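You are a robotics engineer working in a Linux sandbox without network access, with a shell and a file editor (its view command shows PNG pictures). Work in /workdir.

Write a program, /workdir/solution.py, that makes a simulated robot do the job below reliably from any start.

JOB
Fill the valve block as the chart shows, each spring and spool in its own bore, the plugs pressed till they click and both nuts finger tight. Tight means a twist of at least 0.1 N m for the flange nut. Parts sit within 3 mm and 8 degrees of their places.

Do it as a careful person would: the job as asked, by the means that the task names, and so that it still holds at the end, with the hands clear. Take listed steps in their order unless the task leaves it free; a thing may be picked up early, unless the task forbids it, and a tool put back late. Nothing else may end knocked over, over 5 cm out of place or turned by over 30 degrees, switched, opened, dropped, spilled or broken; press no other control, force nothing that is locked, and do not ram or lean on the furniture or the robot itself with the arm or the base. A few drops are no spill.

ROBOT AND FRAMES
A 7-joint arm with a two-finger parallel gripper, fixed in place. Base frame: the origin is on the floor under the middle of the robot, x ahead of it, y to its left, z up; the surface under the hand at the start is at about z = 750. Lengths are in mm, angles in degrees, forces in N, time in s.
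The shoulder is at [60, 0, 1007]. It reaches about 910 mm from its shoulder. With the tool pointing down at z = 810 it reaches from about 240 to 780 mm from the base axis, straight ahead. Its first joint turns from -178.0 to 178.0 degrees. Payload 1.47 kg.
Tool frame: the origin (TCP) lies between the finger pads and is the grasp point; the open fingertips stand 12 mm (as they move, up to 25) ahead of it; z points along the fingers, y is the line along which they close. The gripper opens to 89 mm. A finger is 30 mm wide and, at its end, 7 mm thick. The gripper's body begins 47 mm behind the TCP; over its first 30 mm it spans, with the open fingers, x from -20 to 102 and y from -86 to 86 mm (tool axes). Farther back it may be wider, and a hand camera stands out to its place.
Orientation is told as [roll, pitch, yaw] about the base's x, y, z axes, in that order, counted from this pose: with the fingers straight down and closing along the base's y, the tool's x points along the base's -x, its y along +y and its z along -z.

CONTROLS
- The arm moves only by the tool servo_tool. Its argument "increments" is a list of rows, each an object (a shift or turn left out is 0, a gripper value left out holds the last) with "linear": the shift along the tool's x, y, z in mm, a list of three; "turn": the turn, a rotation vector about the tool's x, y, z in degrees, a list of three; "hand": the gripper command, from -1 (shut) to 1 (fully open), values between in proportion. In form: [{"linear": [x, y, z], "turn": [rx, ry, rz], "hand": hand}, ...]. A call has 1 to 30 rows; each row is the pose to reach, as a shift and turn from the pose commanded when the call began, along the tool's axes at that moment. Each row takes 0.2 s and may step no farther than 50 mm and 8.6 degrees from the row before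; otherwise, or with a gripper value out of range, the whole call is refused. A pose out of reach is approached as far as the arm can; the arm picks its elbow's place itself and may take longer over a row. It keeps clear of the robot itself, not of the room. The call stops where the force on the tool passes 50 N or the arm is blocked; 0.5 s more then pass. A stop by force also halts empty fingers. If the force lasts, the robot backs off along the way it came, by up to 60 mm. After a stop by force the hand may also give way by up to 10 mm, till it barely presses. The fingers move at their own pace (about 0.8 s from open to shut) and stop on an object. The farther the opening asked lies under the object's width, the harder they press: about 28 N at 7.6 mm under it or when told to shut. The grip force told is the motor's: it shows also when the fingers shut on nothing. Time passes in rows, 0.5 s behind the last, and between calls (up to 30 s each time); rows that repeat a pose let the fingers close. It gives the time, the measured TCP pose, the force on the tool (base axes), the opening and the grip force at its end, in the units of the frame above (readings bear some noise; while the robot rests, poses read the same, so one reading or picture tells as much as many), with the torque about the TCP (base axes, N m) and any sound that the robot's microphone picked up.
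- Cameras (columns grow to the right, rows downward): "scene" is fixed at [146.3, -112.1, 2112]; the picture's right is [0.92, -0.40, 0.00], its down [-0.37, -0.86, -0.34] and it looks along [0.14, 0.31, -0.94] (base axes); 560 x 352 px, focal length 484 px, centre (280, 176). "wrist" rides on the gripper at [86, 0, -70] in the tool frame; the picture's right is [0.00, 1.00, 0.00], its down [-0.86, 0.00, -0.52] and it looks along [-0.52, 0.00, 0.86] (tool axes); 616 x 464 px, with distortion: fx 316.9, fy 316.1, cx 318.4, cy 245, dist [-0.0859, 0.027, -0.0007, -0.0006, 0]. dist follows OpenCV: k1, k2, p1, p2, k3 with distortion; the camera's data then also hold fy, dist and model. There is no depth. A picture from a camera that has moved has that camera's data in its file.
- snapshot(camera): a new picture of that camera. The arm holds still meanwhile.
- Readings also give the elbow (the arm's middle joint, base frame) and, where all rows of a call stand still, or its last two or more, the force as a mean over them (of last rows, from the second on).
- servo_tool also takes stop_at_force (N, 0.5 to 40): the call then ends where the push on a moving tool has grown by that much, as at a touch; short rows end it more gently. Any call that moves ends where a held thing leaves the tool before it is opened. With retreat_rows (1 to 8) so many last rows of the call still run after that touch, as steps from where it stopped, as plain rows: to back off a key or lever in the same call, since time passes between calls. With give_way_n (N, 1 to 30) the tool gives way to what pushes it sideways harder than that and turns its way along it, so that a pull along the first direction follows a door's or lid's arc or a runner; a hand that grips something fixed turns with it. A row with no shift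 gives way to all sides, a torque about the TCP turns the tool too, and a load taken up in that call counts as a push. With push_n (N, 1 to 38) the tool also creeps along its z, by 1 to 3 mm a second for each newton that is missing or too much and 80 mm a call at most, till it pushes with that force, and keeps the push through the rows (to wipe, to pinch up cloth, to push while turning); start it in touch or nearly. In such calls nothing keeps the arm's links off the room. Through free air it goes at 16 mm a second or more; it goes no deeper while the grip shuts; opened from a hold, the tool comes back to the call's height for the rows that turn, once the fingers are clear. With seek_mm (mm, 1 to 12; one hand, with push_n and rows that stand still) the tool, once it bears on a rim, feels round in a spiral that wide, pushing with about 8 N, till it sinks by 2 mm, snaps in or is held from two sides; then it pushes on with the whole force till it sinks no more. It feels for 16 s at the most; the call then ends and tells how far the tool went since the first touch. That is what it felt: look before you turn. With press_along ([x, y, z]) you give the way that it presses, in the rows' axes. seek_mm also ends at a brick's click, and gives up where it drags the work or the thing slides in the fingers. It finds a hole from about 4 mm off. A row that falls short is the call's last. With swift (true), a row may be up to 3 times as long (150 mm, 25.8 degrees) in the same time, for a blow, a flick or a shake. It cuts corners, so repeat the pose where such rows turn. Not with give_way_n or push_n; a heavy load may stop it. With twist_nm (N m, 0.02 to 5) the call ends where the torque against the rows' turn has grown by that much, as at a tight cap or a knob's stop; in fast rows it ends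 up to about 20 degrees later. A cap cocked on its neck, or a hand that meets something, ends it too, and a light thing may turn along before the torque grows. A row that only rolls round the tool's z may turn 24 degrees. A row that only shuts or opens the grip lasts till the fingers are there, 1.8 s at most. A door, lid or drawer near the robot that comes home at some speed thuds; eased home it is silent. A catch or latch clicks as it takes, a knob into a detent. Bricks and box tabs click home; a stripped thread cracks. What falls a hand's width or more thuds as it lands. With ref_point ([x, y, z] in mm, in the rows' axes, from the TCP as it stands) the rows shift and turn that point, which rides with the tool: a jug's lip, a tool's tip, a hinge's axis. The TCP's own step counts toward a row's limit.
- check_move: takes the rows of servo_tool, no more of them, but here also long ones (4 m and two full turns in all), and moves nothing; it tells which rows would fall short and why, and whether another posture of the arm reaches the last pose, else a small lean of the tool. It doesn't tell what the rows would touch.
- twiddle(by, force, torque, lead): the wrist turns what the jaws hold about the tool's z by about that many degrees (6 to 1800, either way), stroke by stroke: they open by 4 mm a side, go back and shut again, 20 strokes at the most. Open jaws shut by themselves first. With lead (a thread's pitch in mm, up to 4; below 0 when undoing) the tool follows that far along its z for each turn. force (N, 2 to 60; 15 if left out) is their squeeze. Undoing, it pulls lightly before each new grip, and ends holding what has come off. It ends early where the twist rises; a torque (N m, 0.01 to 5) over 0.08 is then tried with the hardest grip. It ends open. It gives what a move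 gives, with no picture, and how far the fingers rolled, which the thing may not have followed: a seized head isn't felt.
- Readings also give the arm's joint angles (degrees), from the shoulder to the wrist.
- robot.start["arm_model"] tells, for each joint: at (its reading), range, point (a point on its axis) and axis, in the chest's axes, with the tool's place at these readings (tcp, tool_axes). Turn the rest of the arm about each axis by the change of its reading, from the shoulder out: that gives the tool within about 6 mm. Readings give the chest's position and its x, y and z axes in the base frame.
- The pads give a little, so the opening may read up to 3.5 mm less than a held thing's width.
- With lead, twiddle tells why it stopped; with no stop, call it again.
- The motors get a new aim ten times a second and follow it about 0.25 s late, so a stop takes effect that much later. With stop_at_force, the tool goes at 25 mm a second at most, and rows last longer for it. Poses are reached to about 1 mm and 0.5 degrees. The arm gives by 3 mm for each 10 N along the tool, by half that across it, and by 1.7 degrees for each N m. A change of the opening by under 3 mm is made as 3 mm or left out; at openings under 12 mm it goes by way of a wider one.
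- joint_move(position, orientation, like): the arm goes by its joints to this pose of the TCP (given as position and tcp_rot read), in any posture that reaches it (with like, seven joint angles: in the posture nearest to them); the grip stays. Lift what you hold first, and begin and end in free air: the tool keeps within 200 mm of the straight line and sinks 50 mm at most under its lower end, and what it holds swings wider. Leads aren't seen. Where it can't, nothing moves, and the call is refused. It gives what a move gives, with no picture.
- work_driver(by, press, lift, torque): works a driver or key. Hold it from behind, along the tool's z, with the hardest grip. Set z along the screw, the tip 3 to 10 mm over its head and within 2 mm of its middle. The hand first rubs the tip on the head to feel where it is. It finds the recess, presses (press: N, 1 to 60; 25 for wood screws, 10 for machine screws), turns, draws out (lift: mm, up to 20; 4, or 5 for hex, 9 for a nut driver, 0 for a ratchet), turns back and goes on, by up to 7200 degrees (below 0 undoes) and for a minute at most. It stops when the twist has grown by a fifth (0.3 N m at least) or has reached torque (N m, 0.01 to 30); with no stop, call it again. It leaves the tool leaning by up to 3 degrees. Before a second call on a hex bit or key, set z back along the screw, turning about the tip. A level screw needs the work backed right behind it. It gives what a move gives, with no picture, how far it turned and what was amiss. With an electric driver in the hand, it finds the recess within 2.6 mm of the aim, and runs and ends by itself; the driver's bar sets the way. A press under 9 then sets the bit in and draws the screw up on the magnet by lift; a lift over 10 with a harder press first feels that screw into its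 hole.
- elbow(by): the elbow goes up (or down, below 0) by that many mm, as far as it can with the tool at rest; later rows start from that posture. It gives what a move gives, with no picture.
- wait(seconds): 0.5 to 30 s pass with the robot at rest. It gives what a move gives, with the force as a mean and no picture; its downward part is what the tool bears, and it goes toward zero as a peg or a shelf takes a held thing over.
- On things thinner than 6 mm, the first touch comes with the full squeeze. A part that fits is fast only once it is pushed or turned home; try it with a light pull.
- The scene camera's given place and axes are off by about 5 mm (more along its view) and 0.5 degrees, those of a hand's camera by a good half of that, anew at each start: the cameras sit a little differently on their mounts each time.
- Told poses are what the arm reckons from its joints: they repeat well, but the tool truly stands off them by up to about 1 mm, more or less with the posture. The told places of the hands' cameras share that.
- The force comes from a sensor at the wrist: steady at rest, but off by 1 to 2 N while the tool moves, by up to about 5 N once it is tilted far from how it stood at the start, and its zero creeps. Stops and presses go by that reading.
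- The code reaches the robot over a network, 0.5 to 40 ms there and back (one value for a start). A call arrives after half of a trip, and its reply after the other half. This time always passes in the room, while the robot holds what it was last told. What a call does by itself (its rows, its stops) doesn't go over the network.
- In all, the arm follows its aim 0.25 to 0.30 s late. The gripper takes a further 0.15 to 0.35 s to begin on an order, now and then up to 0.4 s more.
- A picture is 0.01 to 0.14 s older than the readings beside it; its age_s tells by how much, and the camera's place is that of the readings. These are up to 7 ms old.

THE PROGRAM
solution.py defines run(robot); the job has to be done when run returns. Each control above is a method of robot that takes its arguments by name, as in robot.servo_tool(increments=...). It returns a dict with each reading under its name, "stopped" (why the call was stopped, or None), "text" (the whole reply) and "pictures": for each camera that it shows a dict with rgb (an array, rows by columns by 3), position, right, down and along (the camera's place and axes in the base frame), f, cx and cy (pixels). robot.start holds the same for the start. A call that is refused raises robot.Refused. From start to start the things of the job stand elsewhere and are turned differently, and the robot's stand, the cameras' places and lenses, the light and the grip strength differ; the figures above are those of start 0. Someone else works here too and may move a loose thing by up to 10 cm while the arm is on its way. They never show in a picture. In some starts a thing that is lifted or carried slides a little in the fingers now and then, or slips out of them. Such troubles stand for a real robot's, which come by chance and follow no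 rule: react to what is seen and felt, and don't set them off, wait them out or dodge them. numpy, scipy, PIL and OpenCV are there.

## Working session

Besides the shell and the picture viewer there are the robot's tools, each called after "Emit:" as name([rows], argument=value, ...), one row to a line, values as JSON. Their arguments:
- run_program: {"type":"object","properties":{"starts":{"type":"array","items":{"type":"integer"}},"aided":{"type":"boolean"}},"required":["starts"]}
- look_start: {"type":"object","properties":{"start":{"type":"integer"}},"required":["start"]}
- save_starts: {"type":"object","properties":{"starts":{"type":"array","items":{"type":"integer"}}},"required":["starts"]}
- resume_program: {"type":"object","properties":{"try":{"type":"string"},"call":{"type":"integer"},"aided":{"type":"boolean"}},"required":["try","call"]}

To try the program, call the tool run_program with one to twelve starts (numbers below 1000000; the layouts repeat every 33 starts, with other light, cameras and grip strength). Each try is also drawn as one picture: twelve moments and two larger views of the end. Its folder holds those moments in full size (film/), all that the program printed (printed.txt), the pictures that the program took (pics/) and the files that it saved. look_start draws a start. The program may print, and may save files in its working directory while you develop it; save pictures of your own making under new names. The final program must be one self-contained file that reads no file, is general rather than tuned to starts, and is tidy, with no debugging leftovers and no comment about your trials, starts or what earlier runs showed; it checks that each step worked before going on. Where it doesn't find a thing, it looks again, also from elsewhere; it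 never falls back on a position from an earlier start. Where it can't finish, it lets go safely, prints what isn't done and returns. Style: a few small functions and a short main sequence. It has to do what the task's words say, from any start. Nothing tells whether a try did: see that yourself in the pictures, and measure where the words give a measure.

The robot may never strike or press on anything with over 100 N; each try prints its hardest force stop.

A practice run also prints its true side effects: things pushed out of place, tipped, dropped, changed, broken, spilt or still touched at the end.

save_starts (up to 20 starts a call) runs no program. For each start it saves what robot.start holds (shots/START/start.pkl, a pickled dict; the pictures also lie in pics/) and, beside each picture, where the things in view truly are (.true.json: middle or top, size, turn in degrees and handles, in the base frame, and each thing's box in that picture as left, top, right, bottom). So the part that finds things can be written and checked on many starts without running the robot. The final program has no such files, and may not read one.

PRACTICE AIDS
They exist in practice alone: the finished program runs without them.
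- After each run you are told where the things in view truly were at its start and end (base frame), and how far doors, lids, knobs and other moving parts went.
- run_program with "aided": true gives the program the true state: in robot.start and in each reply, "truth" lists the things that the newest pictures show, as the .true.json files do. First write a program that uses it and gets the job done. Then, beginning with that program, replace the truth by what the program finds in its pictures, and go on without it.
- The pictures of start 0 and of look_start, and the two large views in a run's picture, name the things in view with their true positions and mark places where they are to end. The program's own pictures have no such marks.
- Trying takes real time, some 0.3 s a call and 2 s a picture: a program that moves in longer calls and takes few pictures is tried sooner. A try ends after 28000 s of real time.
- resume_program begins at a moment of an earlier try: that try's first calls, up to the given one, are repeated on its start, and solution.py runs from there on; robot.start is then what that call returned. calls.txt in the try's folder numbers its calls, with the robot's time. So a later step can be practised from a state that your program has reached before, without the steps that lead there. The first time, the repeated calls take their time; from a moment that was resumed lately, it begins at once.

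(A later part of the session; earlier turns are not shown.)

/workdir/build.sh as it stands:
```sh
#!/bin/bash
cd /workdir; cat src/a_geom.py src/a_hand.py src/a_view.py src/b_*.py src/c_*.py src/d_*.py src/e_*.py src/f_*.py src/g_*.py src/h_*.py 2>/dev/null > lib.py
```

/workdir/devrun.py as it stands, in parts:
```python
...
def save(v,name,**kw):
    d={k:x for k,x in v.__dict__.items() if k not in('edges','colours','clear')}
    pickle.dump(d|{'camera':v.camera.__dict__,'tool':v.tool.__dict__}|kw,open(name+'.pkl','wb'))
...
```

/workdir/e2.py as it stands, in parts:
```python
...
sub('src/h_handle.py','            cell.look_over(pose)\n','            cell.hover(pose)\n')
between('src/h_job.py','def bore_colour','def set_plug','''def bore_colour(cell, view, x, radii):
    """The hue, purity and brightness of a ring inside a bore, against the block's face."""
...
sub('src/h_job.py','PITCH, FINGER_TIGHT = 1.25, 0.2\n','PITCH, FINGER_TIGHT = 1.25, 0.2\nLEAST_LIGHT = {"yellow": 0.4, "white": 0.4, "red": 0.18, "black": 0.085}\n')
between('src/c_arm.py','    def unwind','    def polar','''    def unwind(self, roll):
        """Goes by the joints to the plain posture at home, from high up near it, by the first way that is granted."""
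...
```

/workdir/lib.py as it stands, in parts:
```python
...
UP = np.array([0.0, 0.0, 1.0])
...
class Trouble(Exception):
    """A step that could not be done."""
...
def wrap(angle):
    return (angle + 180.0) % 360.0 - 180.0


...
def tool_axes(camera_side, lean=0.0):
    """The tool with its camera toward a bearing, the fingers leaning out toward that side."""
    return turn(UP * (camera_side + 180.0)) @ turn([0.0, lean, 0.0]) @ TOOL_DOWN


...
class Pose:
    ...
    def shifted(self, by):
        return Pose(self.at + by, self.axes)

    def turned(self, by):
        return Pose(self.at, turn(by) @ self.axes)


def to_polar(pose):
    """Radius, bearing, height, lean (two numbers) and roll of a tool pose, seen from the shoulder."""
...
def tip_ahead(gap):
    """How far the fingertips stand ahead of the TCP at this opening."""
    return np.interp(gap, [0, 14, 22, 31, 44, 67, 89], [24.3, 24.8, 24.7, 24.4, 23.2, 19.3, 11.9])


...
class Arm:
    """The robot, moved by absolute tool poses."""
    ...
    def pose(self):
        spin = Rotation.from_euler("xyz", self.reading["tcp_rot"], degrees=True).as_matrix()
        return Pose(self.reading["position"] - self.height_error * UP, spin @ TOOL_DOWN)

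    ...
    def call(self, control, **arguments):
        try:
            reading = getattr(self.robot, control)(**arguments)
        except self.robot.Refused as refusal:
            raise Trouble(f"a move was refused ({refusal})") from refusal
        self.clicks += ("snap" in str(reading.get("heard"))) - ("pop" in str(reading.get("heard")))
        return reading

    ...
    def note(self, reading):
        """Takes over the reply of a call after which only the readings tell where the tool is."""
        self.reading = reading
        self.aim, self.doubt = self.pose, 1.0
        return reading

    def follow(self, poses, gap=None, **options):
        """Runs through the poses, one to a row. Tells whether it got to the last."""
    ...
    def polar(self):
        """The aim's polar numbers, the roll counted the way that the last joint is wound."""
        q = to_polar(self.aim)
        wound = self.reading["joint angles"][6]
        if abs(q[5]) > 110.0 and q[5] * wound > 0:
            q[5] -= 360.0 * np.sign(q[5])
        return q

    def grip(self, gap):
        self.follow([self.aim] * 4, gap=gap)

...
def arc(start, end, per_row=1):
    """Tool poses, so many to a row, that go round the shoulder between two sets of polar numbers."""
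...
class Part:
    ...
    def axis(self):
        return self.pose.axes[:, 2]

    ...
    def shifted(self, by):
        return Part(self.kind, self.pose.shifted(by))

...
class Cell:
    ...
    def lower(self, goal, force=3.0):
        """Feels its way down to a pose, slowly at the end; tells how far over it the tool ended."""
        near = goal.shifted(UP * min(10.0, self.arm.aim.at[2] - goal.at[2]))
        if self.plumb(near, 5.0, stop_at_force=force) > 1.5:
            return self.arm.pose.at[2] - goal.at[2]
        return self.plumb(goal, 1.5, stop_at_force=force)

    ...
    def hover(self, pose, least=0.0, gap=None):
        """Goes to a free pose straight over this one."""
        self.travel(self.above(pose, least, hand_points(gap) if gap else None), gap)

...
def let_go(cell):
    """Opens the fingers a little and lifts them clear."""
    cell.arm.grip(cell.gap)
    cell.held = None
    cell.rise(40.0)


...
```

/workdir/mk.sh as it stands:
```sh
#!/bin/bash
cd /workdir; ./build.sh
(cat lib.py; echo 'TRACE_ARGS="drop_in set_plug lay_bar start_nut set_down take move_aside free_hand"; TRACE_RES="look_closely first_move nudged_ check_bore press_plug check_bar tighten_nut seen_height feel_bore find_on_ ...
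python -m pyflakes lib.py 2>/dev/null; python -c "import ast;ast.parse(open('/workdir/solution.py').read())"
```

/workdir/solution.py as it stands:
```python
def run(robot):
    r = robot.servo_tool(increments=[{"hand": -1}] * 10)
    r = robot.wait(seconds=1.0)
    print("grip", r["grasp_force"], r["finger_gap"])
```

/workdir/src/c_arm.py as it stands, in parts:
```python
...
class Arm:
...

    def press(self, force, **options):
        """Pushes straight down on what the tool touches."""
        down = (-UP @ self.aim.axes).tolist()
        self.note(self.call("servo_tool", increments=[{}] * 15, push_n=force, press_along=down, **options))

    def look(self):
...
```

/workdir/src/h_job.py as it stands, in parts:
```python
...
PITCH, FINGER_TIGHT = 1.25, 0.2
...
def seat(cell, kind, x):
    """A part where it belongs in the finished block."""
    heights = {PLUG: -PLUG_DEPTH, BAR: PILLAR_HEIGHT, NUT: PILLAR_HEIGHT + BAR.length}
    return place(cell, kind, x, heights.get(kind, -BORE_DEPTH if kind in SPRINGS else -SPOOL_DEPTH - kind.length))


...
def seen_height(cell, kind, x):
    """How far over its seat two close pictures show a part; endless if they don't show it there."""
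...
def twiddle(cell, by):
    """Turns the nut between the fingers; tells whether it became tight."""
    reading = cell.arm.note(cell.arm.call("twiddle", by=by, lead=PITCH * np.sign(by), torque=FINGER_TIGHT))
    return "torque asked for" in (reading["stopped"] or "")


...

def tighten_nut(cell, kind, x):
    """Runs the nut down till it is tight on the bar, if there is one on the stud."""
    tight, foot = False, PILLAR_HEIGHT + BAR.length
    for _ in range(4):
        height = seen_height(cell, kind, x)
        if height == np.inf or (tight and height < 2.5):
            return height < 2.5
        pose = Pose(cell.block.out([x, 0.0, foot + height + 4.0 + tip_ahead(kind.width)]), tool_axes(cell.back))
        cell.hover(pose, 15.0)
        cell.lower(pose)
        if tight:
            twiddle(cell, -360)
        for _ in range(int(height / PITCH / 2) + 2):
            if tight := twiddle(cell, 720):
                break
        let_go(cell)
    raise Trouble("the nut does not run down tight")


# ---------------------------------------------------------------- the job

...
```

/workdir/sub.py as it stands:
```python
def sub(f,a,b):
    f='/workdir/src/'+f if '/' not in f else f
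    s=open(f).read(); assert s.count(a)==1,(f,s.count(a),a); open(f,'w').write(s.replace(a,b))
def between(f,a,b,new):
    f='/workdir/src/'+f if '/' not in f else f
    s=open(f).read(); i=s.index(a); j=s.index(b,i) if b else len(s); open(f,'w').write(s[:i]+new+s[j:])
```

```bash
cd /workdir
grep -n twiddle runs/026_start119/calls.txt
cat > probe.py <<'E'


def run(robot):
    arm = Arm(robot)
    def yaw():
        r = arm.call("snapshot", camera="wrist")
        tr = r["truth"]; tr = tr["things"] if isinstance(tr, dict) else tr
        ns = [t for t in tr if "nut" in str(t.get("name")) and np.linalg.norm(np.array(t["centre"])[:2] - arm.pose.at[:2]) < 10]
        return (ns[0]["yaw"]) if ns else None
    print("begin", yaw(), arm.pose.at, arm.reading["joint angles"])
    for _ in range(8):
        y = yaw()
        todo = (y - (-56 + 45)) % 360
        if _ and todo < 20 or todo > 340 and _: break
        r = arm.note(arm.call("twiddle", by=max(min(todo, 200), 6), lead=1.25, torque=0.04))
        print(r["stopped"], r.get("fingers rolled"), r.get("strokes"), r["position"], yaw())
        if r["stopped"]:
            break
    low = Pose(arm.pose.at, tool_axes(0.0))
    for rep in range(2):
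        y = yaw()
        arm.grip(24.0)
        a0 = wrap(6 * (y - 30)) / 6
        arm.follow(arc(arm.polar(), to_polar(low.turned(UP * a0))))
        zero = arm.call("wait", seconds=3.0)["wrist_torque"][2]
        arm.grip(0.0)
        out = []
        for a in range(0, 50 if rep == 0 else 16, 2):
            arm.follow([low.turned(UP * (a0 - a))] * 2)
            out.append((a, round(arm.reading["wrist_torque"][2] - zero, 2), round(arm.call("wait", seconds=0.5)["wrist_torque"][2] - zero, 2), arm.gap, yaw()))
        arm.grip(24.0)
        print(zero, out, arm.call("wait", seconds=3.0)["wrist_torque"][2])
    arm.follow([arm.aim.shifted(UP * h) for h in (10, 30, 60)])
E
(cat lib.py probe.py) > solution.py; python -c "import solution"
```

```text
693:693 1191.5 s twiddle
708:708 1258.1 s twiddle
709:709 1294.0 s twiddle
1170:1170 2062.0 s twiddle
1186:1186 2120.7 s twiddle
1187:1187 2164.9 s twiddle
```

Emit:
resume_program(try="026_start119", call=1186, aided=true)

```text
start 119: the program ran to its end; ended at 2262 s after 122 calls; force stops 0; side effects: none; picture: runs/034_start119/film.png
truly, at the start (base frame, mm): purple spring middle [630.0, 0.0, 761.0], turned 142.0 degrees; gold spool middle [415.0, 261.0, 771.0], turned -96.0 degrees; blue spring middle [415.0, 226.0, 763.0], turned 19.0 degrees; silver spool middle [689.0, 105.0, 769.0], turned -30.0 degrees; yellow spring middle [423.0, 397.0, 760.0], turned 34.0 degrees; red spool middle [471.0, 250.0, 772.0], turned 49.0 degrees; green spring middle [379.0, 284.0, 762.0], turned 69.0 degrees; black spool middle [492.0, 206.0, 770.0], turned -89.0 degrees; retaining bar middle [535.0, -65.0, 764.0], turned -90.0 degrees; bore plug middle [686.0, 267.0, 760.0], turned -86.0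 degrees; bore plug middle [412.0, 164.0, 760.0], turned 175.0 degrees; bore plug middle [425.0, 36.0, 760.0], turned -171.0 degrees; bore plug middle [708.0, -153.0, 760.0], turned -97.0 degrees; flange nut middle [607.0, -41.0, 755.0], turned -41.0 degrees; flange nut middle [559.0, 196.0, 755.0], turned -4.0 degrees
truly, at the end (base frame, mm): retaining bar middle [609.0, 160.0, 849.0], turned 90.0 degrees; bore plug middle [610.0, 106.0, 836.0], turned -171.0 degrees; bore plug middle [610.0, 142.0, 836.0], turned -141.0 degrees; bore plug middle [610.0, 178.0, 836.0], turned -97.0 degrees; bore plug middle [610.0, 214.0, 836.0], turned 8.0 degrees; flange nut middle [610.0, 240.0, 857.0], turned -19.0 degrees; flange nut middle [610.0, 80.0, 857.0], turned -55.0 degrees; valve chart middle [830.0, 173.0, 908.0], turned -89.0 degrees
begin -25.0 [609.6  80.2 881.8] [33.8, 23.7, -28.8, 103.5, 12.9, 56.2, 175.5]
None 200.0 3 [610.1, 80.0, 881.3] 135.0
None 146.0 3 [609.2, 80.6, 881.3] -11.0
-0.01 [(0, 0.0, -0.01, 12.9, -11.0), (2, 0.01, -0.01, 12.9, -13.0), (4, 0.0, 0.0, 12.9, -15.0), (6, -0.01, -0.01, 12.9, -17.0), (8, 0.01, 0.0, 12.9, -19.0), (10, -0.01, 0.0, 12.9, -21.0), (12, 0.01, 0.0, 12.9, -23.0), (14, 0.0, 0.0, 12.9, -25.0), (16, 0.01, -0.01, 12.9, -27.0), (18, 0.02, 0.0, 12.9, -29.0), (20, 0.03, 0.03, 13.3, -31.0), (22, 0.04, 0.01, 13.3, -33.0), (24, 0.03, 0.03, 13.3, -35.0), (26, 0.05, 0.0, 13.3, -37.0), (28, 0.06, 0.06, 13.3, -39.0), (30, 0.06, 0.04, 13.3, -41.0), (32, 0.08, 0.07, 13.3, -42.0), (34, 0.1, 0.07, 13.3, -44.0), (36, 0.12, 0.08, 13.3, -46.0), (38, 0.12, 0.1, 13.3, -48.0), (40, 0.14, 0.11, 13.3, -49.0), (42, 0.17, 0.13, 13.3, -51.0), (44, 0.18, 0.11, 13.3, -52.0), (46, 0.16, 0.12, 13.6, -53.0), (48, 0.18, 0.13, 13.6, -53.0)] -0.01
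-0.01 [(0, -0.02, -0.01, 12.9, -53.0), (2, 0.16, 0.12, 13.3, -53.0), (4, 0.16, 0.11, 13.3, -54.0), (6, 0.21, 0.13, 13.6, -54.0), (8, 0.14, 0.11, 13.6, -55.0), (10, 0.16, 0.1, 14.0, -55.0), (12, 0.14, 0.1, 14.0, -55.0), (14, 0.13, 0.17, 14.0, -55.0)] -0.01
```

```bash
cd /workdir
cat > probe.py <<'E'


def run(robot):
    arm = Arm(robot)
    def yaw():
        r = arm.call("snapshot", camera="wrist")
        tr = r["truth"]; tr = tr["things"] if isinstance(tr, dict) else tr
        ns = [t for t in tr if "nut" in str(t.get("name")) and np.linalg.norm(np.array(t["centre"])[:2] - arm.pose.at[:2]) < 10]
        return (ns[0]["yaw"]) if ns else None
    print("begin", yaw(), arm.pose.at, arm.reading["joint angles"], arm.reading["tcp_rot"])
    low = Pose(arm.pose.at, tool_axes(30.0))
    for rep in range(3):
        arm.grip(22.0)
        arm.follow(arc(arm.polar(), to_polar(low)))
        zero = arm.call("wait", seconds=2.0)["wrist_torque"][2]
        arm.grip(0.0)
        out = []
        for n in range(10):
            r = arm.note(arm.call("servo_tool", increments=[{"turn": [0, 0, min(k, 6.0)]} for k in range(1, 16)], push_n=30))
            out.append((round(r["wrist_torque"][2] - zero, 2), arm.gap, r["wrist_force"][2], r["position"][2], yaw()))
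        print(out, arm.pose.at, arm.reading["tcp_rot"])
    arm.grip(24.0)
    arm.follow([arm.aim.shifted(UP * h) for h in (10, 30, 60)])
E
(cat lib.py probe.py) > solution.py; python -c "import solution"
```

```text
(no output)
```

Emit:
resume_program(try="026_start119", call=1187, aided=true)

```text
start 119: the program ran to its end; ended at 2301 s after 75 calls; force stops 0; side effects: none; picture: runs/035_start119/film.png
truly, at the start (base frame, mm): purple spring middle [630.0, 0.0, 761.0], turned 142.0 degrees; gold spool middle [415.0, 261.0, 771.0], turned -96.0 degrees; blue spring middle [415.0, 226.0, 763.0], turned 19.0 degrees; silver spool middle [689.0, 105.0, 769.0], turned -30.0 degrees; yellow spring middle [423.0, 397.0, 760.0], turned 34.0 degrees; red spool middle [471.0, 250.0, 772.0], turned 49.0 degrees; green spring middle [379.0, 284.0, 762.0], turned 69.0 degrees; black spool middle [492.0, 206.0, 770.0], turned -89.0 degrees; retaining bar middle [535.0, -65.0, 764.0], turned -90.0 degrees; bore plug middle [686.0, 267.0, 760.0], turned -86.0 degrees; bore plug middle [412.0, 164.0, 760.0], turned 175.0 degrees; bore plug middle [425.0, 36.0, 760.0], turned -171.0 degrees; bore plug middle [708.0, -153.0, 760.0], turned -97.0 degrees; flange nut middle [607.0, -41.0, 755.0], turned -41.0 degrees; flange nut middle [559.0, 196.0, 755.0], turned -4.0 degrees
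truly, at the end (base frame, mm): retaining bar middle [609.0, 160.0, 849.0], turned 90.0 degrees; bore plug middle [610.0, 106.0, 836.0], turned -171.0 degrees; bore plug middle [610.0, 142.0, 836.0], turned -141.0 degrees; bore plug middle [610.0, 178.0, 836.0], turned -97.0 degrees; bore plug middle [610.0, 214.0, 836.0], turned 8.0 degrees; flange nut middle [610.0, 240.0, 857.0], turned -19.0 degrees; flange nut middle [610.0, 80.0, 857.0], turned -64.0 degrees; valve chart middle [830.0, 173.0, 908.0], turned -89.0 degrees
begin -56.0 [610.1  80.1 880.4] [4.0, 21.6, 4.9, 103.4, -2.0, 55.4, -22.8] [-0.3, -0.3, -147.6]
[(0.14, 14.0, 30.4, 877.2, -56.0), (0.08, 14.3, 29.5, 877.3, -57.0), (0.09, 14.7, 30.3, 877.1, -57.0), (0.14, 14.7, 29.7, 877.3, -57.0), (0.07, 14.7, 30.5, 877.1, -58.0), (0.09, 14.7, 29.4, 877.1, -58.0), (0.03, 14.3, 29.6, 877.3, -58.0), (0.02, 14.0, 29.0, 877.4, -58.0), (-0.01, 13.3, 28.8, 877.4, -58.0), (0.2, 13.3, 30.5, 877.3, -58.0)] [616.3  76.3 877.3] [-0.4, 1.0, 150.2]
[(0.26, 13.6, 30.0, 877.3, -60.0), (0.22, 14.0, 29.9, 877.3, -61.0), (0.17, 14.3, 31.1, 877.2, -61.0), (0.23, 14.7, 30.6, 877.1, -62.0), (0.17, 14.7, 30.5, 877.2, -62.0), (0.16, 14.7, 30.3, 877.0, -62.0), (0.19, 14.7, 30.2, 877.2, -62.0), (0.06, 14.3, 29.7, 877.3, -62.0), (0.01, 14.0, 30.0, 877.2, -62.0), (0.06, 13.3, 30.3, 877.2, -62.0)] [612.5  78.3 877.2] [-0.5, 0.8, 149.5]
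[(0.26, 13.3, 29.1, 877.2, -63.0), (0.28, 14.0, 30.4, 877.2, -63.0), (0.3, 14.3, 30.4, 877.2, -64.0), (0.29, 14.7, 30.8, 877.0, -64.0), (0.29, 14.7, 30.7, 877.0, -64.0), (0.23, 14.7, 28.6, 876.9, -64.0), (0.2, 14.7, 30.8, 876.8, -64.0), (0.16, 14.3, 29.6, 877.0, -64.0), (0.14, 14.0, 30.5, 877.2, -64.0), (0.07, 13.6, 29.8, 877.2, -64.0)] [610.   80.2 877.2] [0.1, 0.0, 149.8]
```

```bash
cd /workdir && cat > probe.py <<'E'


def run(robot):
    arm = Arm(robot)
    def yaw():
        r = arm.call("snapshot", camera="wrist")
        tr = r["truth"]; tr = tr["things"] if isinstance(tr, dict) else tr
        ns = [t for t in tr if "nut" in str(t.get("name")) and np.linalg.norm(np.array(t["centre"])[:2] - arm.pose.at[:2]) < 10]
        return (ns[0]["yaw"]) if ns else None
    low = Pose(arm.pose.at, tool_axes(30.0))
    for rep in range(4):
        arm.grip(22.0)
        arm.follow(arc(arm.polar(), to_polar(low)))
        zero = arm.call("wait", seconds=2.0)["wrist_torque"][2]
        arm.grip(0.0)
        out = []
        for a in range(5, 66, 5):
            arm.follow([low.turned(-UP * (a - 2.5)), low.turned(-UP * a)])
            r = arm.call("wait", seconds=2.0)
            out.append((round(r["wrist_torque"][2] - zero, 2), arm.gap))
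        print(out, yaw(), r["time"])
    arm.grip(24.0)
    arm.follow([arm.aim.shifted(UP * h) for h in (10, 30, 60)])
E
(cat lib.py probe.py) > solution.py; python -c "import solution"
```

```text
(no output)
```

Emit:
resume_program(try="026_start119", call=1187, aided=true)

```text
start 119: the program ran to its end; ended at 2382 s after 126 calls; force stops 0; side effects: none; picture: runs/036_start119/film.png
truly, at the start (base frame, mm): purple spring middle [630.0, 0.0, 761.0], turned 142.0 degrees; gold spool middle [415.0, 261.0, 771.0], turned -96.0 degrees; blue spring middle [415.0, 226.0, 763.0], turned 19.0 degrees; silver spool middle [689.0, 105.0, 769.0], turned -30.0 degrees; yellow spring middle [423.0, 397.0, 760.0], turned 34.0 degrees; red spool middle [471.0, 250.0, 772.0], turned 49.0 degrees; green spring middle [379.0, 284.0, 762.0], turned 69.0 degrees; black spool middle [492.0, 206.0, 770.0], turned -89.0 degrees; retaining bar middle [535.0, -65.0, 764.0], turned -90.0 degrees; bore plug middle [686.0, 267.0, 760.0], turned -86.0 degrees; bore plug middle [412.0, 164.0, 760.0], turned 175.0 degrees; bore plug middle [425.0, 36.0, 760.0], turned -171.0 degrees; bore plug middle [708.0, -153.0, 760.0], turned -97.0 degrees; flange nut middle [607.0, -41.0, 755.0], turned -41.0 degrees; flange nut middle [559.0, 196.0, 755.0], turned -4.0 degrees
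truly, at the end (base frame, mm): retaining bar middle [609.0, 160.0, 849.0], turned 90.0 degrees; bore plug middle [610.0, 106.0, 836.0], turned -171.0 degrees; bore plug middle [610.0, 142.0, 836.0], turned -141.0 degrees; bore plug middle [610.0, 178.0, 836.0], turned -97.0 degrees; bore plug middle [610.0, 214.0, 836.0], turned 8.0 degrees; flange nut middle [610.0, 240.0, 857.0], turned -19.0 degrees; flange nut middle [610.0, 80.0, 857.0], turned -61.0 degrees; valve chart middle [830.0, 173.0, 908.0], turned -89.0 degrees
[(0.1, 14.0), (0.14, 14.3), (0.12, 14.7), (0.1, 14.7), (0.09, 14.7), (0.06, 14.7), (-0.04, 14.7), (-0.03, 14.3), (-0.05, 14.3), (-0.08, 13.6), (-0.05, 13.3), (0.13, 13.3), (0.11, 14.0)] -57.0 2217.0
[(0.13, 13.6), (0.15, 14.0), (0.11, 14.3), (0.07, 14.7), (0.02, 14.7), (0.07, 14.7), (-0.02, 14.7), (-0.07, 14.7), (-0.06, 14.3), (-0.05, 14.0), (-0.05, 13.3), (0.14, 13.3), (0.11, 13.6)] -59.0 2270.9
[(0.14, 13.6), (0.09, 14.0), (0.14, 14.3), (0.1, 14.7), (0.07, 14.7), (0.05, 14.7), (0.02, 14.7), (-0.05, 14.7), (-0.08, 14.3), (-0.07, 14.0), (-0.12, 13.6), (0.12, 13.3), (0.16, 13.6)] -60.0 2324.7
[(0.19, 13.6), (0.09, 14.0), (0.04, 14.3), (0.11, 14.7), (0.11, 14.7), (0.07, 14.7), (0.05, 14.7), (0.0, 14.7), (-0.01, 14.3), (-0.13, 14.0), (-0.08, 13.6), (-0.05, 13.3), (0.15, 13.3)] -61.0 2378.8
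```

```bash
cd /workdir
python - <<'E'
from sub import sub,between
sub('src/c_arm.py','''    def press(self, force, **options):
        """Pushes straight down on what the tool touches."""
        down = (-UP @ self.aim.axes).tolist()
        self.note(self.call("servo_tool", increments=[{}] * 15, push_n=force, press_along=down, **options))
''','''    def press(self, force, roll=0.0, **options):
        """Pushes straight down on what the tool touches, while it rolls by so much about its own axis."""
        rows = [{"turn": [0.0, 0.0, roll * min(row / 6, 1.0)]} for row in range(1, 16)]
        down = (-UP @ self.aim.axes).tolist()
        self.note(self.call("servo_tool", increments=rows, push_n=force, press_along=down, **options))
''')
between('src/h_job.py','def tighten_nut(','# ---------------------------------------------------------------- the job','''def straddle_nut(cell, x, height):
    """Brings the open fingers down round a nut that stands so far over its seat."""
    tips = PILLAR_HEIGHT + BAR.length + height + 4.0
    pose = Pose(cell.block.out([x, 0.0, tips + tip_ahead(NUT.width)]), tool_axes(cell.back))
    cell.hover(pose, 15.0)
    cell.lower(pose)


def snug_nut(cell, x):
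    """Gives a seated nut a few last slow strokes, bearing down on its flange for a firmer hold."""
    for _ in range(3):
        straddle_nut(cell, x, 0.0)
        cell.arm.grip(0.0)
        for _ in range(10):
            cell.arm.press(30, roll=6.0)
        let_go(cell)


def tighten_nut(cell, kind, x):
    """Runs the nut down till it is tight on the bar, if there is one on the stud."""
    tight = False
    for _ in range(4):
        height = seen_height(cell, kind, x)
        if height == np.inf:
            return False
        if tight and height < 2.5:
            snug_nut(cell, x)
            return True
        straddle_nut(cell, x, height)
        if tight:
            twiddle(cell, -360)
        for _ in range(int(height / PITCH / 2) + 2):
            if tight := twiddle(cell, 720):
                break
        let_go(cell)
    raise Trouble("the nut does not run down tight")


''')
E
sed -n '/^def start_nut/,/^def steps/p' src/h_job.py; sed -n '70,200p' devrun.py
```

```text
def start_nut(cell, kind, x):
    """Sets a nut on its stud and gives it its first turns."""
    if not 1.5 < cell.lower(bring(cell, [place(cell, kind, x, STUD_HEIGHT)]).shifted(-4.0 * UP)) < 8.0:
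        raise Trouble("the nut did not meet its stud")
    twiddle(cell, 1080)
    let_go(cell)


def straddle_nut(cell, x, height):
    """Brings the open fingers down round a nut that stands so far over its seat."""
    tips = PILLAR_HEIGHT + BAR.length + height + 4.0
    pose = Pose(cell.block.out([x, 0.0, tips + tip_ahead(NUT.width)]), tool_axes(cell.back))
    cell.hover(pose, 15.0)
    cell.lower(pose)


def snug_nut(cell, x):
    """Gives a seated nut a few last slow strokes, bearing down on its flange for a firmer hold."""
    for _ in range(3):
        straddle_nut(cell, x, 0.0)
        cell.arm.grip(0.0)
        for _ in range(10):
            cell.arm.press(30, roll=6.0)
        let_go(cell)


def tighten_nut(cell, kind, x):
    """Runs the nut down till it is tight on the bar, if there is one on the stud."""
    tight = False
    for _ in range(4):
        height = seen_height(cell, kind, x)
        if height == np.inf:
            return False
        if tight and height < 2.5:
            snug_nut(cell, x)
            return True
        straddle_nut(cell, x, height)
        if tight:
            twiddle(cell, -360)
        for _ in range(int(height / PITCH / 2) + 2):
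            if tight := twiddle(cell, 720):
                break
        let_go(cell)
    raise Trouble("the nut does not run down tight")


# ---------------------------------------------------------------- the job

def steps():
def inblock(cell,x):
    if D['truth']:
        log('in block:',[(t['name'][:9],bf(np.array(t['centre']))[:2].tolist(),t['foot_top_z'][0],t['tilt']) for t in D['truth'] if t['name'] in NAMES and t['centre'][2]>765 and abs(bf(np.array(t['centre']))[1])<22 and abs(bf(np.array(t['centre']))[0]-x)<15])
_bc=bore_colour
def bore_colour(cell,view,x,radii):
    r=_bc(cell,view,x,radii);inblock(cell,x);log('colour',[round(float(q),3) for q in r]);return r
_sh=seen_height
def seen_height(cell,kind,x):
    r=_sh(cell,kind,x);inblock(cell,x);return r
_mb=Cell.calibrate
def mb(c):
    o=c.block;_mb(c);log('measure',o.into(c.block.at),rotvec(o.axes.T@c.block.axes)[2].round(2),c.arm.height_error,c.arm.mount_error)
Cell.calibrate=mb
NAMES={k.name for k in SPRINGS+SPOOLS+(PLUG,NUT,BAR)}
for n in TRACE_ARGS.split():
    if n in globals(): globals()[n]=trace(globals()[n])
for n in TRACE_RES.split():
    if n in globals(): globals()[n]=trace(globals()[n],False)
Cell.lower=trace(Cell.lower,False)
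_survey=Cell.survey
def survey(c,*a):
    D['cell']=c;log('survey',c.arm.mount_error,c.block.at);D['depth']+=1
    try: _survey(c,*a)
    finally: D['depth']-=1
    for p in c.loose: log('  ',fmt(p))
    pickle.dump((c.block.__dict__,c.fixed.heights.astype(np.float16)),open('map.pkl','wb'))
Cell.survey=survey
_run=run
def run(robot):
    t0=time.time()
    try: _run(Spy(robot))
    except Exception: log(traceback.format_exc());print('CRASH')
    finally: log('end',D['t'],time.time()-t0)
```

```bash
cd /workdir && ./mk.sh
```

```text
(no output)
```

Emit:
run_program(starts=[119,131,101,113], aided=true)

```text
start 119: the program ran to its end; ended at 1646 s after 772 calls; force stops 0; side effects: none; picture: runs/037_start119/film.png
truly, at the start (base frame, mm): purple spring middle [630.0, 0.0, 761.0], turned 142.0 degrees; gold spool middle [415.0, 261.0, 771.0], turned -96.0 degrees; blue spring middle [415.0, 226.0, 763.0], turned 19.0 degrees; silver spool middle [689.0, 105.0, 769.0], turned -30.0 degrees; yellow spring middle [423.0, 397.0, 760.0], turned 34.0 degrees; red spool middle [471.0, 250.0, 772.0], turned 49.0 degrees; green spring middle [379.0, 284.0, 762.0], turned 69.0 degrees; black spool middle [492.0, 206.0, 770.0], turned -89.0 degrees; retaining bar middle [535.0, -65.0, 764.0], turned -90.0 degrees; bore plug middle [686.0, 267.0, 760.0], turned -86.0 degrees; bore plug middle [412.0, 164.0, 760.0], turned 175.0 degrees; bore plug middle [425.0, 36.0, 760.0], turned -171.0 degrees; bore plug middle [708.0, -153.0, 760.0], turned -97.0 degrees; flange nut middle [607.0, -41.0, 755.0], turned -41.0 degrees; flange nut middle [559.0, 196.0, 755.0], turned -4.0 degrees
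truly, at the end (base frame, mm): retaining bar middle [609.0, 161.0, 849.0], turned 90.0 degrees; flange nut middle [610.0, 240.0, 857.0], turned -26.0 degrees; flange nut middle [610.0, 80.0, 857.0], turned 159.0 degrees; valve chart middle [830.0, 173.0, 908.0], turned -89.0 degrees
The valve block is filled, its plugs have clicked and both nuts are tight.

start 131: the program ran to its end; ended at 1685 s after 798 calls; force stops 0; side effects: none; picture: runs/037_start131/film.png
truly, at the start (base frame, mm): purple spring middle [421.0, 519.0, 761.0], turned -154.0 degrees; gold spool middle [579.0, 269.0, 771.0], turned 96.0 degrees; blue spring middle [507.0, 322.0, 763.0], turned 21.0 degrees; silver spool middle [229.0, 442.0, 769.0], turned 15.0 degrees; yellow spring middle [428.0, 328.0, 760.0], turned 151.0 degrees; red spool middle [277.0, 490.0, 772.0], turned 85.0 degrees; green spring middle [513.0, 275.0, 762.0], turned -62.0 degrees; black spool middle [484.0, 225.0, 770.0], turned 172.0 degrees; retaining bar middle [707.0, 120.0, 764.0], turned -45.0 degrees; bore plug middle [527.0, 113.0, 760.0], turned -159.0 degrees; bore plug middle [519.0, 179.0, 760.0], turned -68.0 degrees; bore plug middle [653.0, -16.0, 760.0], turned -4.0 degrees; bore plug middle [625.0, 240.0, 760.0], turned 106.0 degrees; flange nut middle [460.0, 465.0, 755.0], turned 171.0 degrees; flange nut middle [584.0, 174.0, 755.0], turned 71.0 degrees
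truly, at the end (base frame, mm): retaining bar middle [601.0, 332.0, 849.0], turned -45.0 degrees; flange nut middle [544.0, 389.0, 857.0], turned 148.0 degrees; flange nut middle [658.0, 276.0, 857.0], turned 58.0 degrees; valve chart middle [777.0, 442.0, 908.0], turned -38.0 degrees
Mishap: the fingers missed the blue spring.
The valve block is filled, its plugs have clicked and both nuts are tight.

start 101: the program ran to its end; ended at 1993 s after 970 calls; force stops 0; side effects: none; picture: runs/037_start101/film.png
truly, at the start (base frame, mm): purple spring middle [487.0, 14.0, 761.0], turned 51.0 degrees; gold spool middle [652.0, 102.0, 771.0], turned 60.0 degrees; blue spring middle [391.0, 38.0, 763.0], turned 90.0 degrees; silver spool middle [685.0, -8.0, 769.0], turned 132.0 degrees; yellow spring middle [608.0, -145.0, 766.0], turned -61.0 degrees; green spring middle [700.0, 256.0, 762.0], turned -147.0 degrees; black spool middle [405.0, -116.0, 770.0], turned 4.0 degrees; retaining bar middle [535.0, -265.0, 764.0], turned -90.0 degrees; bore plug middle [453.0, -383.0, 760.0], turned -29.0 degrees; bore plug middle [599.0, -299.0, 760.0], turned -29.0 degrees; bore plug middle [546.0, -34.0, 760.0], turned -55.0 degrees; bore plug middle [467.0, -325.0, 760.0], turned -45.0 degrees; flange nut middle [456.0, -45.0, 755.0], turned 71.0 degrees; flange nut middle [740.0, -251.0, 755.0], turned 129.0 degrees
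truly, at the end (base frame, mm): retaining bar middle [611.0, -40.0, 849.0], turned -90.0 degrees; flange nut middle [610.0, 40.0, 857.0], turned 45.0 degrees; flange nut middle [610.0, -120.0, 857.0], turned 108.0 degrees; valve chart middle [847.0, 49.0, 908.0], turned -85.0 degrees
truly, parts that move: blue mailer right inner wall turns from 90 (shut) to 0 (open) degrees: 0 at the start, 0 to 0 on the way, 0 at the end; blue mailer right wall top turns from 90 (shut) to 0 (open) degrees: 0 at the start, 0 to 0 on the way, 0 at the end; blue mailer right front ear turns from 90 (shut) to 0 (open) degrees: -0 at the start, -0 to -0 on the way, -0 at the end; blue mailer right back ear turns from 90 (shut) to 0 (open) degrees: 0 at the start, 0 to 0 on the way, 0 at the end; blue mailer right outer wall turns from 90 (shut) to 0 (open) degrees: -0 at the start, -0 to -0 on the way, -0 at the end; blue mailer right lid wing turns from 90 (shut) to 0 (open) degrees: 0 at the start, 0 to 0 on the way, 0 at the end
Mishap: the blue spring slipped out of the fingers.
Mishap: there is no way to take hold of the yellow spring.
Mishap: the black spool slipped out of the fingers.
The valve block is filled, its plugs have clicked and both nuts are tight.

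start 113: the program ran to its end; ended at 1641 s after 770 calls; force stops 0; side effects: none; picture: runs/037_start113/film.png
truly, at the start (base frame, mm): purple spring middle [413.0, 464.0, 765.0], turned 86.0 degrees; gold spool middle [366.0, 712.0, 771.0], turned -79.0 degrees; blue spring middle [236.0, 482.0, 763.0], turned -175.0 degrees; silver spool middle [246.0, 651.0, 769.0], turned 9.0 degrees; yellow spring middle [440.0, 579.0, 760.0], turned -53.0 degrees; red spool middle [549.0, 535.0, 772.0], turned -24.0 degrees; green spring middle [490.0, 332.0, 762.0], turned 88.0 degrees; black spool middle [314.0, 483.0, 768.0], turned -156.0 degrees; retaining bar middle [672.0, 226.0, 764.0], turned -45.0 degrees; bore plug middle [797.0, 94.0, 760.0], turned -95.0 degrees; bore plug middle [711.0, 112.0, 760.0], turned -117.0 degrees; bore plug middle [555.0, 217.0, 760.0], turned 175.0 degrees; bore plug middle [415.0, 357.0, 760.0], turned 173.0 degrees; flange nut middle [596.0, 129.0, 755.0], turned 91.0 degrees; flange nut middle [522.0, 363.0, 755.0], turned -3.0 degrees
truly, at the end (base frame, mm): retaining bar middle [565.0, 438.0, 849.0], turned -45.0 degrees; flange nut middle [509.0, 495.0, 857.0], turned 95.0 degrees; flange nut middle [622.0, 382.0, 857.0], turned 93.0 degrees; valve chart middle [719.0, 603.0, 908.0], turned -37.0 degrees
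truly, parts that move: blue mailer right inner wall turns from 90 (shut) to 0 (open) degrees: 0 at the start, 0 to 0 on the way, 0 at the end; blue mailer right wall top turns from 90 (shut) to 0 (open) degrees: 0 at the start, 0 to 0 on the way, 0 at the end; blue mailer right back ear turns from 90 (shut) to 0 (open) degrees: 0 at the start, 0 to 0 on the way, 0 at the end; blue mailer right front ear turns from 90 (shut) to 0 (open) degrees: -0 at the start, -0 to -0 on the way, -0 at the end; blue mailer right outer wall turns from 90 (shut) to 0 (open) degrees: -0 at the start, -0 to -0 on the way, -0 at the end
The valve block is filled, its plugs have clicked and both nuts are tight.
```

```bash
cd /workdir
sed -n '709,935p' runs/026_start119/calls.txt | awk '{printf "%s:%s ", $1, substr($4,1,6)} END{print ""}' | sed 's/servo_/s/g; s/check_/c/g; s/snapsh/SNAP/g'; python - <<'E'
import glob,json,numpy as np
from PIL import Image,ImageDraw
fs=sorted(glob.glob('runs/026_start119/pics/*_wrist.json'),key=lambda f:int(f.split('/')[-1].split('_')[0]))
print(len(fs))
sel=fs[-62:-14]
M=Image.new('RGB',(8*200,6*150))
for i,f in enumerate(sel):
    j=json.load(open(f))
    im=Image.open(f[:-4]+'png').convert('RGB').resize((200,150))
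    ImageDraw.Draw(im).text((2,2),f.split('/')[-1][:4]+' '+str(np.round(j['position']).astype(int)),fill=(255,0,0))
    M.paste(im,(200*(i%8),150*(i//8)))
M.save('m.png')
E
grep -h -A14 "press\|push_n': 30" runs/037_start119/log.txt | grep "push_n': 30" | cut -c1-150 | head -32
```

```text
709:twiddl 710:s 711:s 712:c 713:s 714:wait 715:SNAP 716:c 717:s 718:wait 719:SNAP 720:c 721:s 722:wait 723:SNAP 724:c 725:s 726:s 727:wait 728:SNAP 729:s 730:c 731:s 732:s 733:wait 734:SNAP 735:s 736:s 737:s 738:s 739:c 740:s 741:s 742:s 743:s 744:s 745:s 746:s 747:s 748:s 749:c 750:s 751:s 752:wait 753:SNAP 754:c 755:s 756:wait 757:SNAP 758:elbow 759:c 760:s 761:wait 762:SNAP 763:c 764:s 765:wait 766:SNAP 767:c 768:s 769:wait 770:SNAP 771:c 772:s 773:wait 774:SNAP 775:c 776:s 777:wait 778:SNAP 779:c 780:s 781:wait 782:SNAP 783:s 784:c 785:s 786:wait 787:SNAP 788:c 789:s 790:wait 791:SNAP 792:s 793:c 794:s 795:wait 796:SNAP 797:s 798:s 799:s 800:s 801:elbow 802:c 803:s 804:s 805:s 806:s 807:s 808:elbow 809:c 810:s 811:elbow 812:c 813:s 814:elbow 815:c 816:s 817:s 818:s 819:s 820:s 821:s 822:s 823:s 824:s 825:s 826:s 827:joint_ 828:c 829:s 830:wait 831:SNAP 832:c 833:s 834:wait 835:SNAP 836:s 837:c 838:s 839:wait 840:SNAP 841:c 842:s 843:wait 844:SNAP 845:elbow 846:c 847:s 848:wait 849:SNAP 850:c 851:s 852:wait 853:SNAP 854:c 855:s 856:wait 857:SNAP 858:c 859:s 860:wait 861:SNAP 862:c 863:s 864:wait 865:SNAP 866:c 867:s 868:wait 869:SNAP 870:s 871:c 872:s 873:wait 874:SNAP 875:c 876:s 877:wait 878:SNAP 879:s 880:c 881:s 882:s 883:wait 884:SNAP 885:s 886:s 887:s 888:s 889:elbow 890:c 891:s 892:s 893:s 894:s 895:elbow 896:c 897:s 898:c 899:s 900:c 901:s 902:s 903:s 904:s 905:s 906:s 907:s 908:s 909:s 910:s 911:s 912:joint_ 913:c 914:s 915:wait 916:SNAP 917:c 918:s 919:wait 920:SNAP 921:s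 922:c 923:s 924:wait 925:SNAP 926:c 927:s 928:wait 929:SNAP 930:elbow 931:c 932:s 933:wait 934:SNAP 935:c 
175
 . servo_tool {'push_n': 30} [-79.6   1.2  43.3] [-12.3, -7.8, 28.8] [-0.26, 0.18, 0.07] gap 14.3   
 . servo_tool {'push_n': 30} [-79.2   1.9  43.3] [-13.6, -8.7, 31.0] [-0.25, 0.31, 0.1] gap 14.7   
 . servo_tool {'push_n': 30} [-78.7   2.6  43.1] [-10.3, -9.0, 29.3] [-0.27, 0.39, 0.09] gap 14.7   
 . servo_tool {'push_n': 30} [-78.2   3.4  43.2] [-9.1, -8.6, 29.3] [-0.22, 0.32, 0.07] gap 14.7   
 . servo_tool {'push_n': 30} [-77.6   3.9  43.1] [-8.9, -9.0, 30.3] [-0.2, 0.24, 0.02] gap 14.7   
 . servo_tool {'push_n': 30} [-76.9   4.2  43.1] [-9.5, -10.3, 30.4] [-0.31, 0.39, 0.04] gap 14.3   
 . servo_tool {'push_n': 30} [-76.    4.4  43.2] [-8.9, -10.5, 29.6] [-0.25, 0.29, -0.03] gap 14.0   
 . servo_tool {'push_n': 30} [-75.3   4.4  43.3] [-9.9, -11.8, 30.2] [-0.19, 0.35, -0.01] gap 13.3   
 . servo_tool {'push_n': 30} [-74.3   4.   43.3] [-10.2, -13.4, 30.8] [-0.3, 0.31, 0.28] gap 13.3   
 . servo_tool {'push_n': 30} [-73.8   4.   43.3] [-9.8, -13.4, 30.3] [-0.23, 0.5, 0.23] gap 13.6   
 . servo_tool {'push_n': 30} [-79.8   1.1  43.3] [-14.2, -9.3, 30.7] [-0.28, 0.28, 0.11] gap 14.3   
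 . servo_tool {'push_n': 30} [-79.5   1.8  43.3] [-11.1, -8.6, 29.5] [-0.34, 0.19, 0.1] gap 14.7   
 . servo_tool {'push_n': 30} [-79.1   2.1  43.3] [-10.8, -8.9, 29.3] [-0.31, 0.19, 0.1] gap 14.7   
 . servo_tool {'push_n': 30} [-78.6   2.5  43.3] [-10.2, -9.0, 30.3] [-0.35, 0.28, 0.08] gap 14.7   
 . servo_tool {'push_n': 30} [-78.    3.4  43.2] [-8.9, -8.6, 30.3] [-0.31, 0.26, 0.08] gap 14.7   
 . servo_tool {'push_n': 30} [-77.5   3.7  43.2] [-7.6, -9.3, 30.2] [-0.27, 0.26, 0.04] gap 14.7   
 . servo_tool {'push_n': 30} [-76.6   3.9  43.3] [-7.4, -9.6, 28.6] [-0.35, 0.34, 0.0] gap 14.3   
 . servo_tool {'push_n': 30} [-75.8   3.7  43.4] [-7.5, -11.0, 30.2] [-0.26, 0.28, 0.02] gap 13.6   
 . servo_tool {'push_n': 30} [-75.1   3.9  43.3] [-8.8, -11.9, 29.4] [-0.34, 0.28, 0.22] gap 12.9   
 . servo_tool {'push_n': 30} [-74.5   3.4  43.4] [-10.1, -13.2, 30.3] [-0.32, 0.38, 0.29] gap 13.6   
 . servo_tool {'push_n': 30} [-79.6   0.8  43.1] [-12.1, -7.5, 29.2] [-0.43, 0.29, 0.15] gap 14.0   
 . servo_tool {'push_n': 30} [-79.4   1.5  43.2] [-12.7, -8.8, 30.3] [-0.35, 0.29, 0.11] gap 14.3   
 . servo_tool {'push_n': 30} [-79.1   2.   43.2] [-9.2, -7.6, 29.7] [-0.4, 0.23, 0.12] gap 14.7   
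 . servo_tool {'push_n': 30} [-78.6   2.5  43. ] [-9.8, -7.6, 30.4] [-0.36, 0.31, 0.06] gap 14.7   
 . servo_tool {'push_n': 30} [-78.    3.2  43. ] [-7.9, -8.8, 29.4] [-0.39, 0.27, 0.08] gap 14.7   
 . servo_tool {'push_n': 30} [-77.1   3.6  43.2] [-6.8, -8.6, 29.5] [-0.29, 0.27, 0.03] gap 14.7   
 . servo_tool {'push_n': 30} [-76.7   3.8  43.1] [-7.5, -10.4, 30.4] [-0.31, 0.22, 0.0] gap 14.3   
 . servo_tool {'push_n': 30} [-75.9   3.8  43.2] [-8.1, -11.4, 30.1] [-0.25, 0.32, -0.02] gap 14.0   
 . servo_tool {'push_n': 30} [-75.1   3.5  43.1] [-8.1, -10.9, 28.9] [-0.28, 0.29, 0.07] gap 13.3   
 . servo_tool {'push_n': 30} [-74.7   3.3  43.4] [-9.5, -13.4, 28.8] [-0.27, 0.2, 0.28] gap 13.3   
 . servo_tool {'push_n': 30} [80.7  1.3 43.2] [-13.4, -3.4, 29.4] [-0.2, 0.54, 0.06] gap 14.7   
 . servo_tool {'push_n': 30} [80.8  1.7 43.2] [-12.5, -3.7, 29.9] [-0.13, 0.5, 0.05] gap 14.7   
```

View /workdir/m.png

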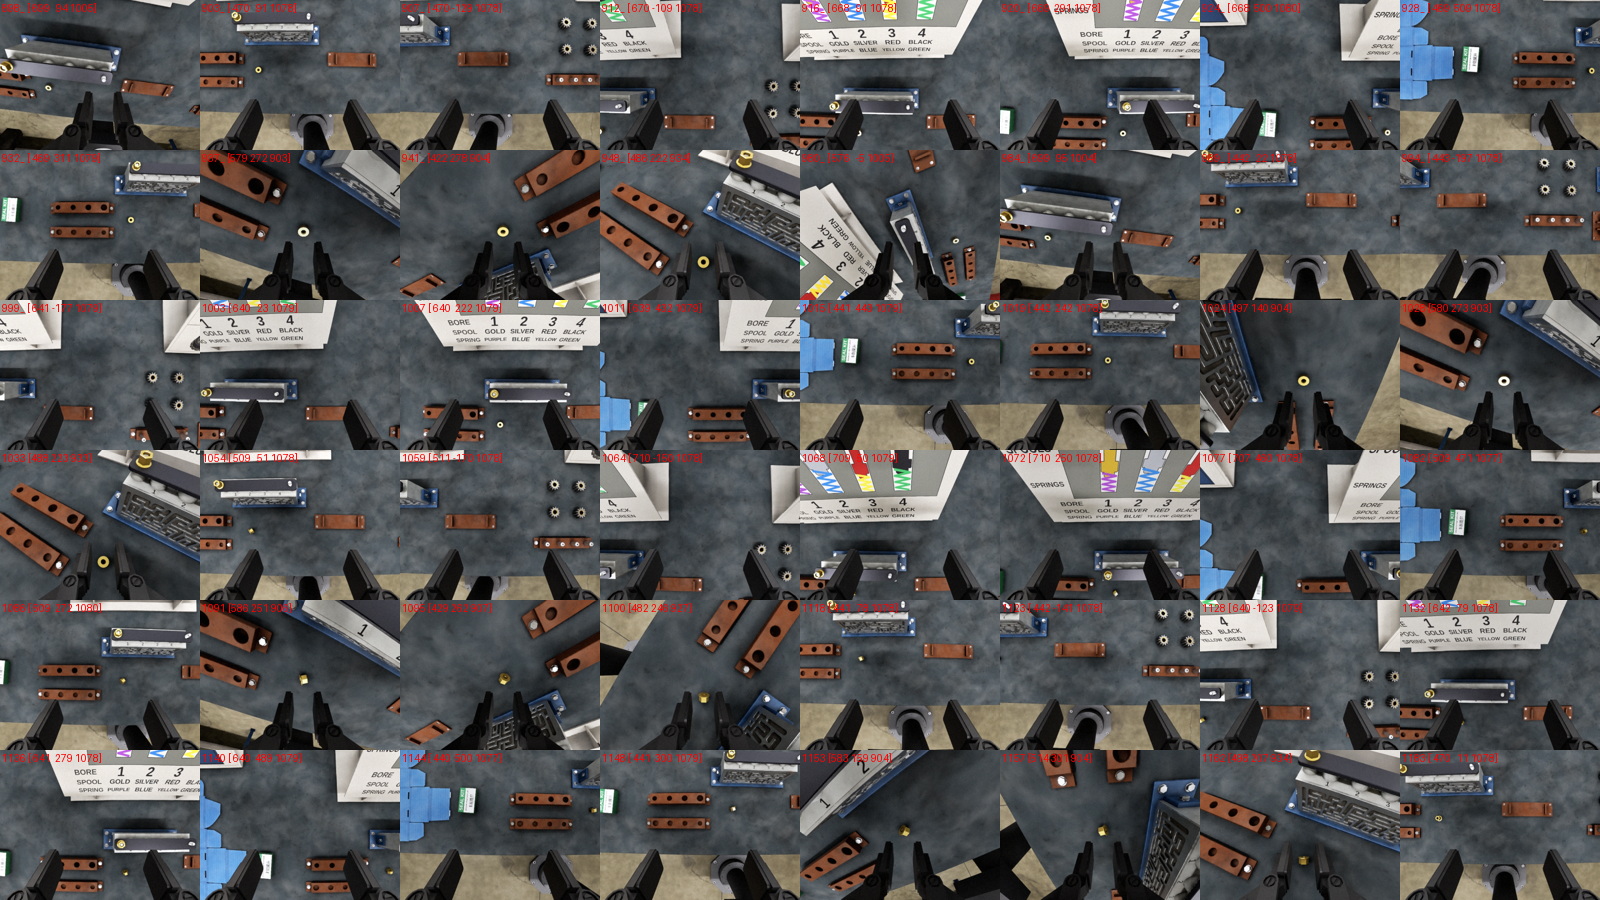

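```bash
cd /workdir && ./build.sh && cp lib.py solution.py && cp lib.py final_v2.py && python -c "import solution" && md5sum solution.py
```

```text
bd408f04b5e369f113b6762eac291c5c  solution.py
```

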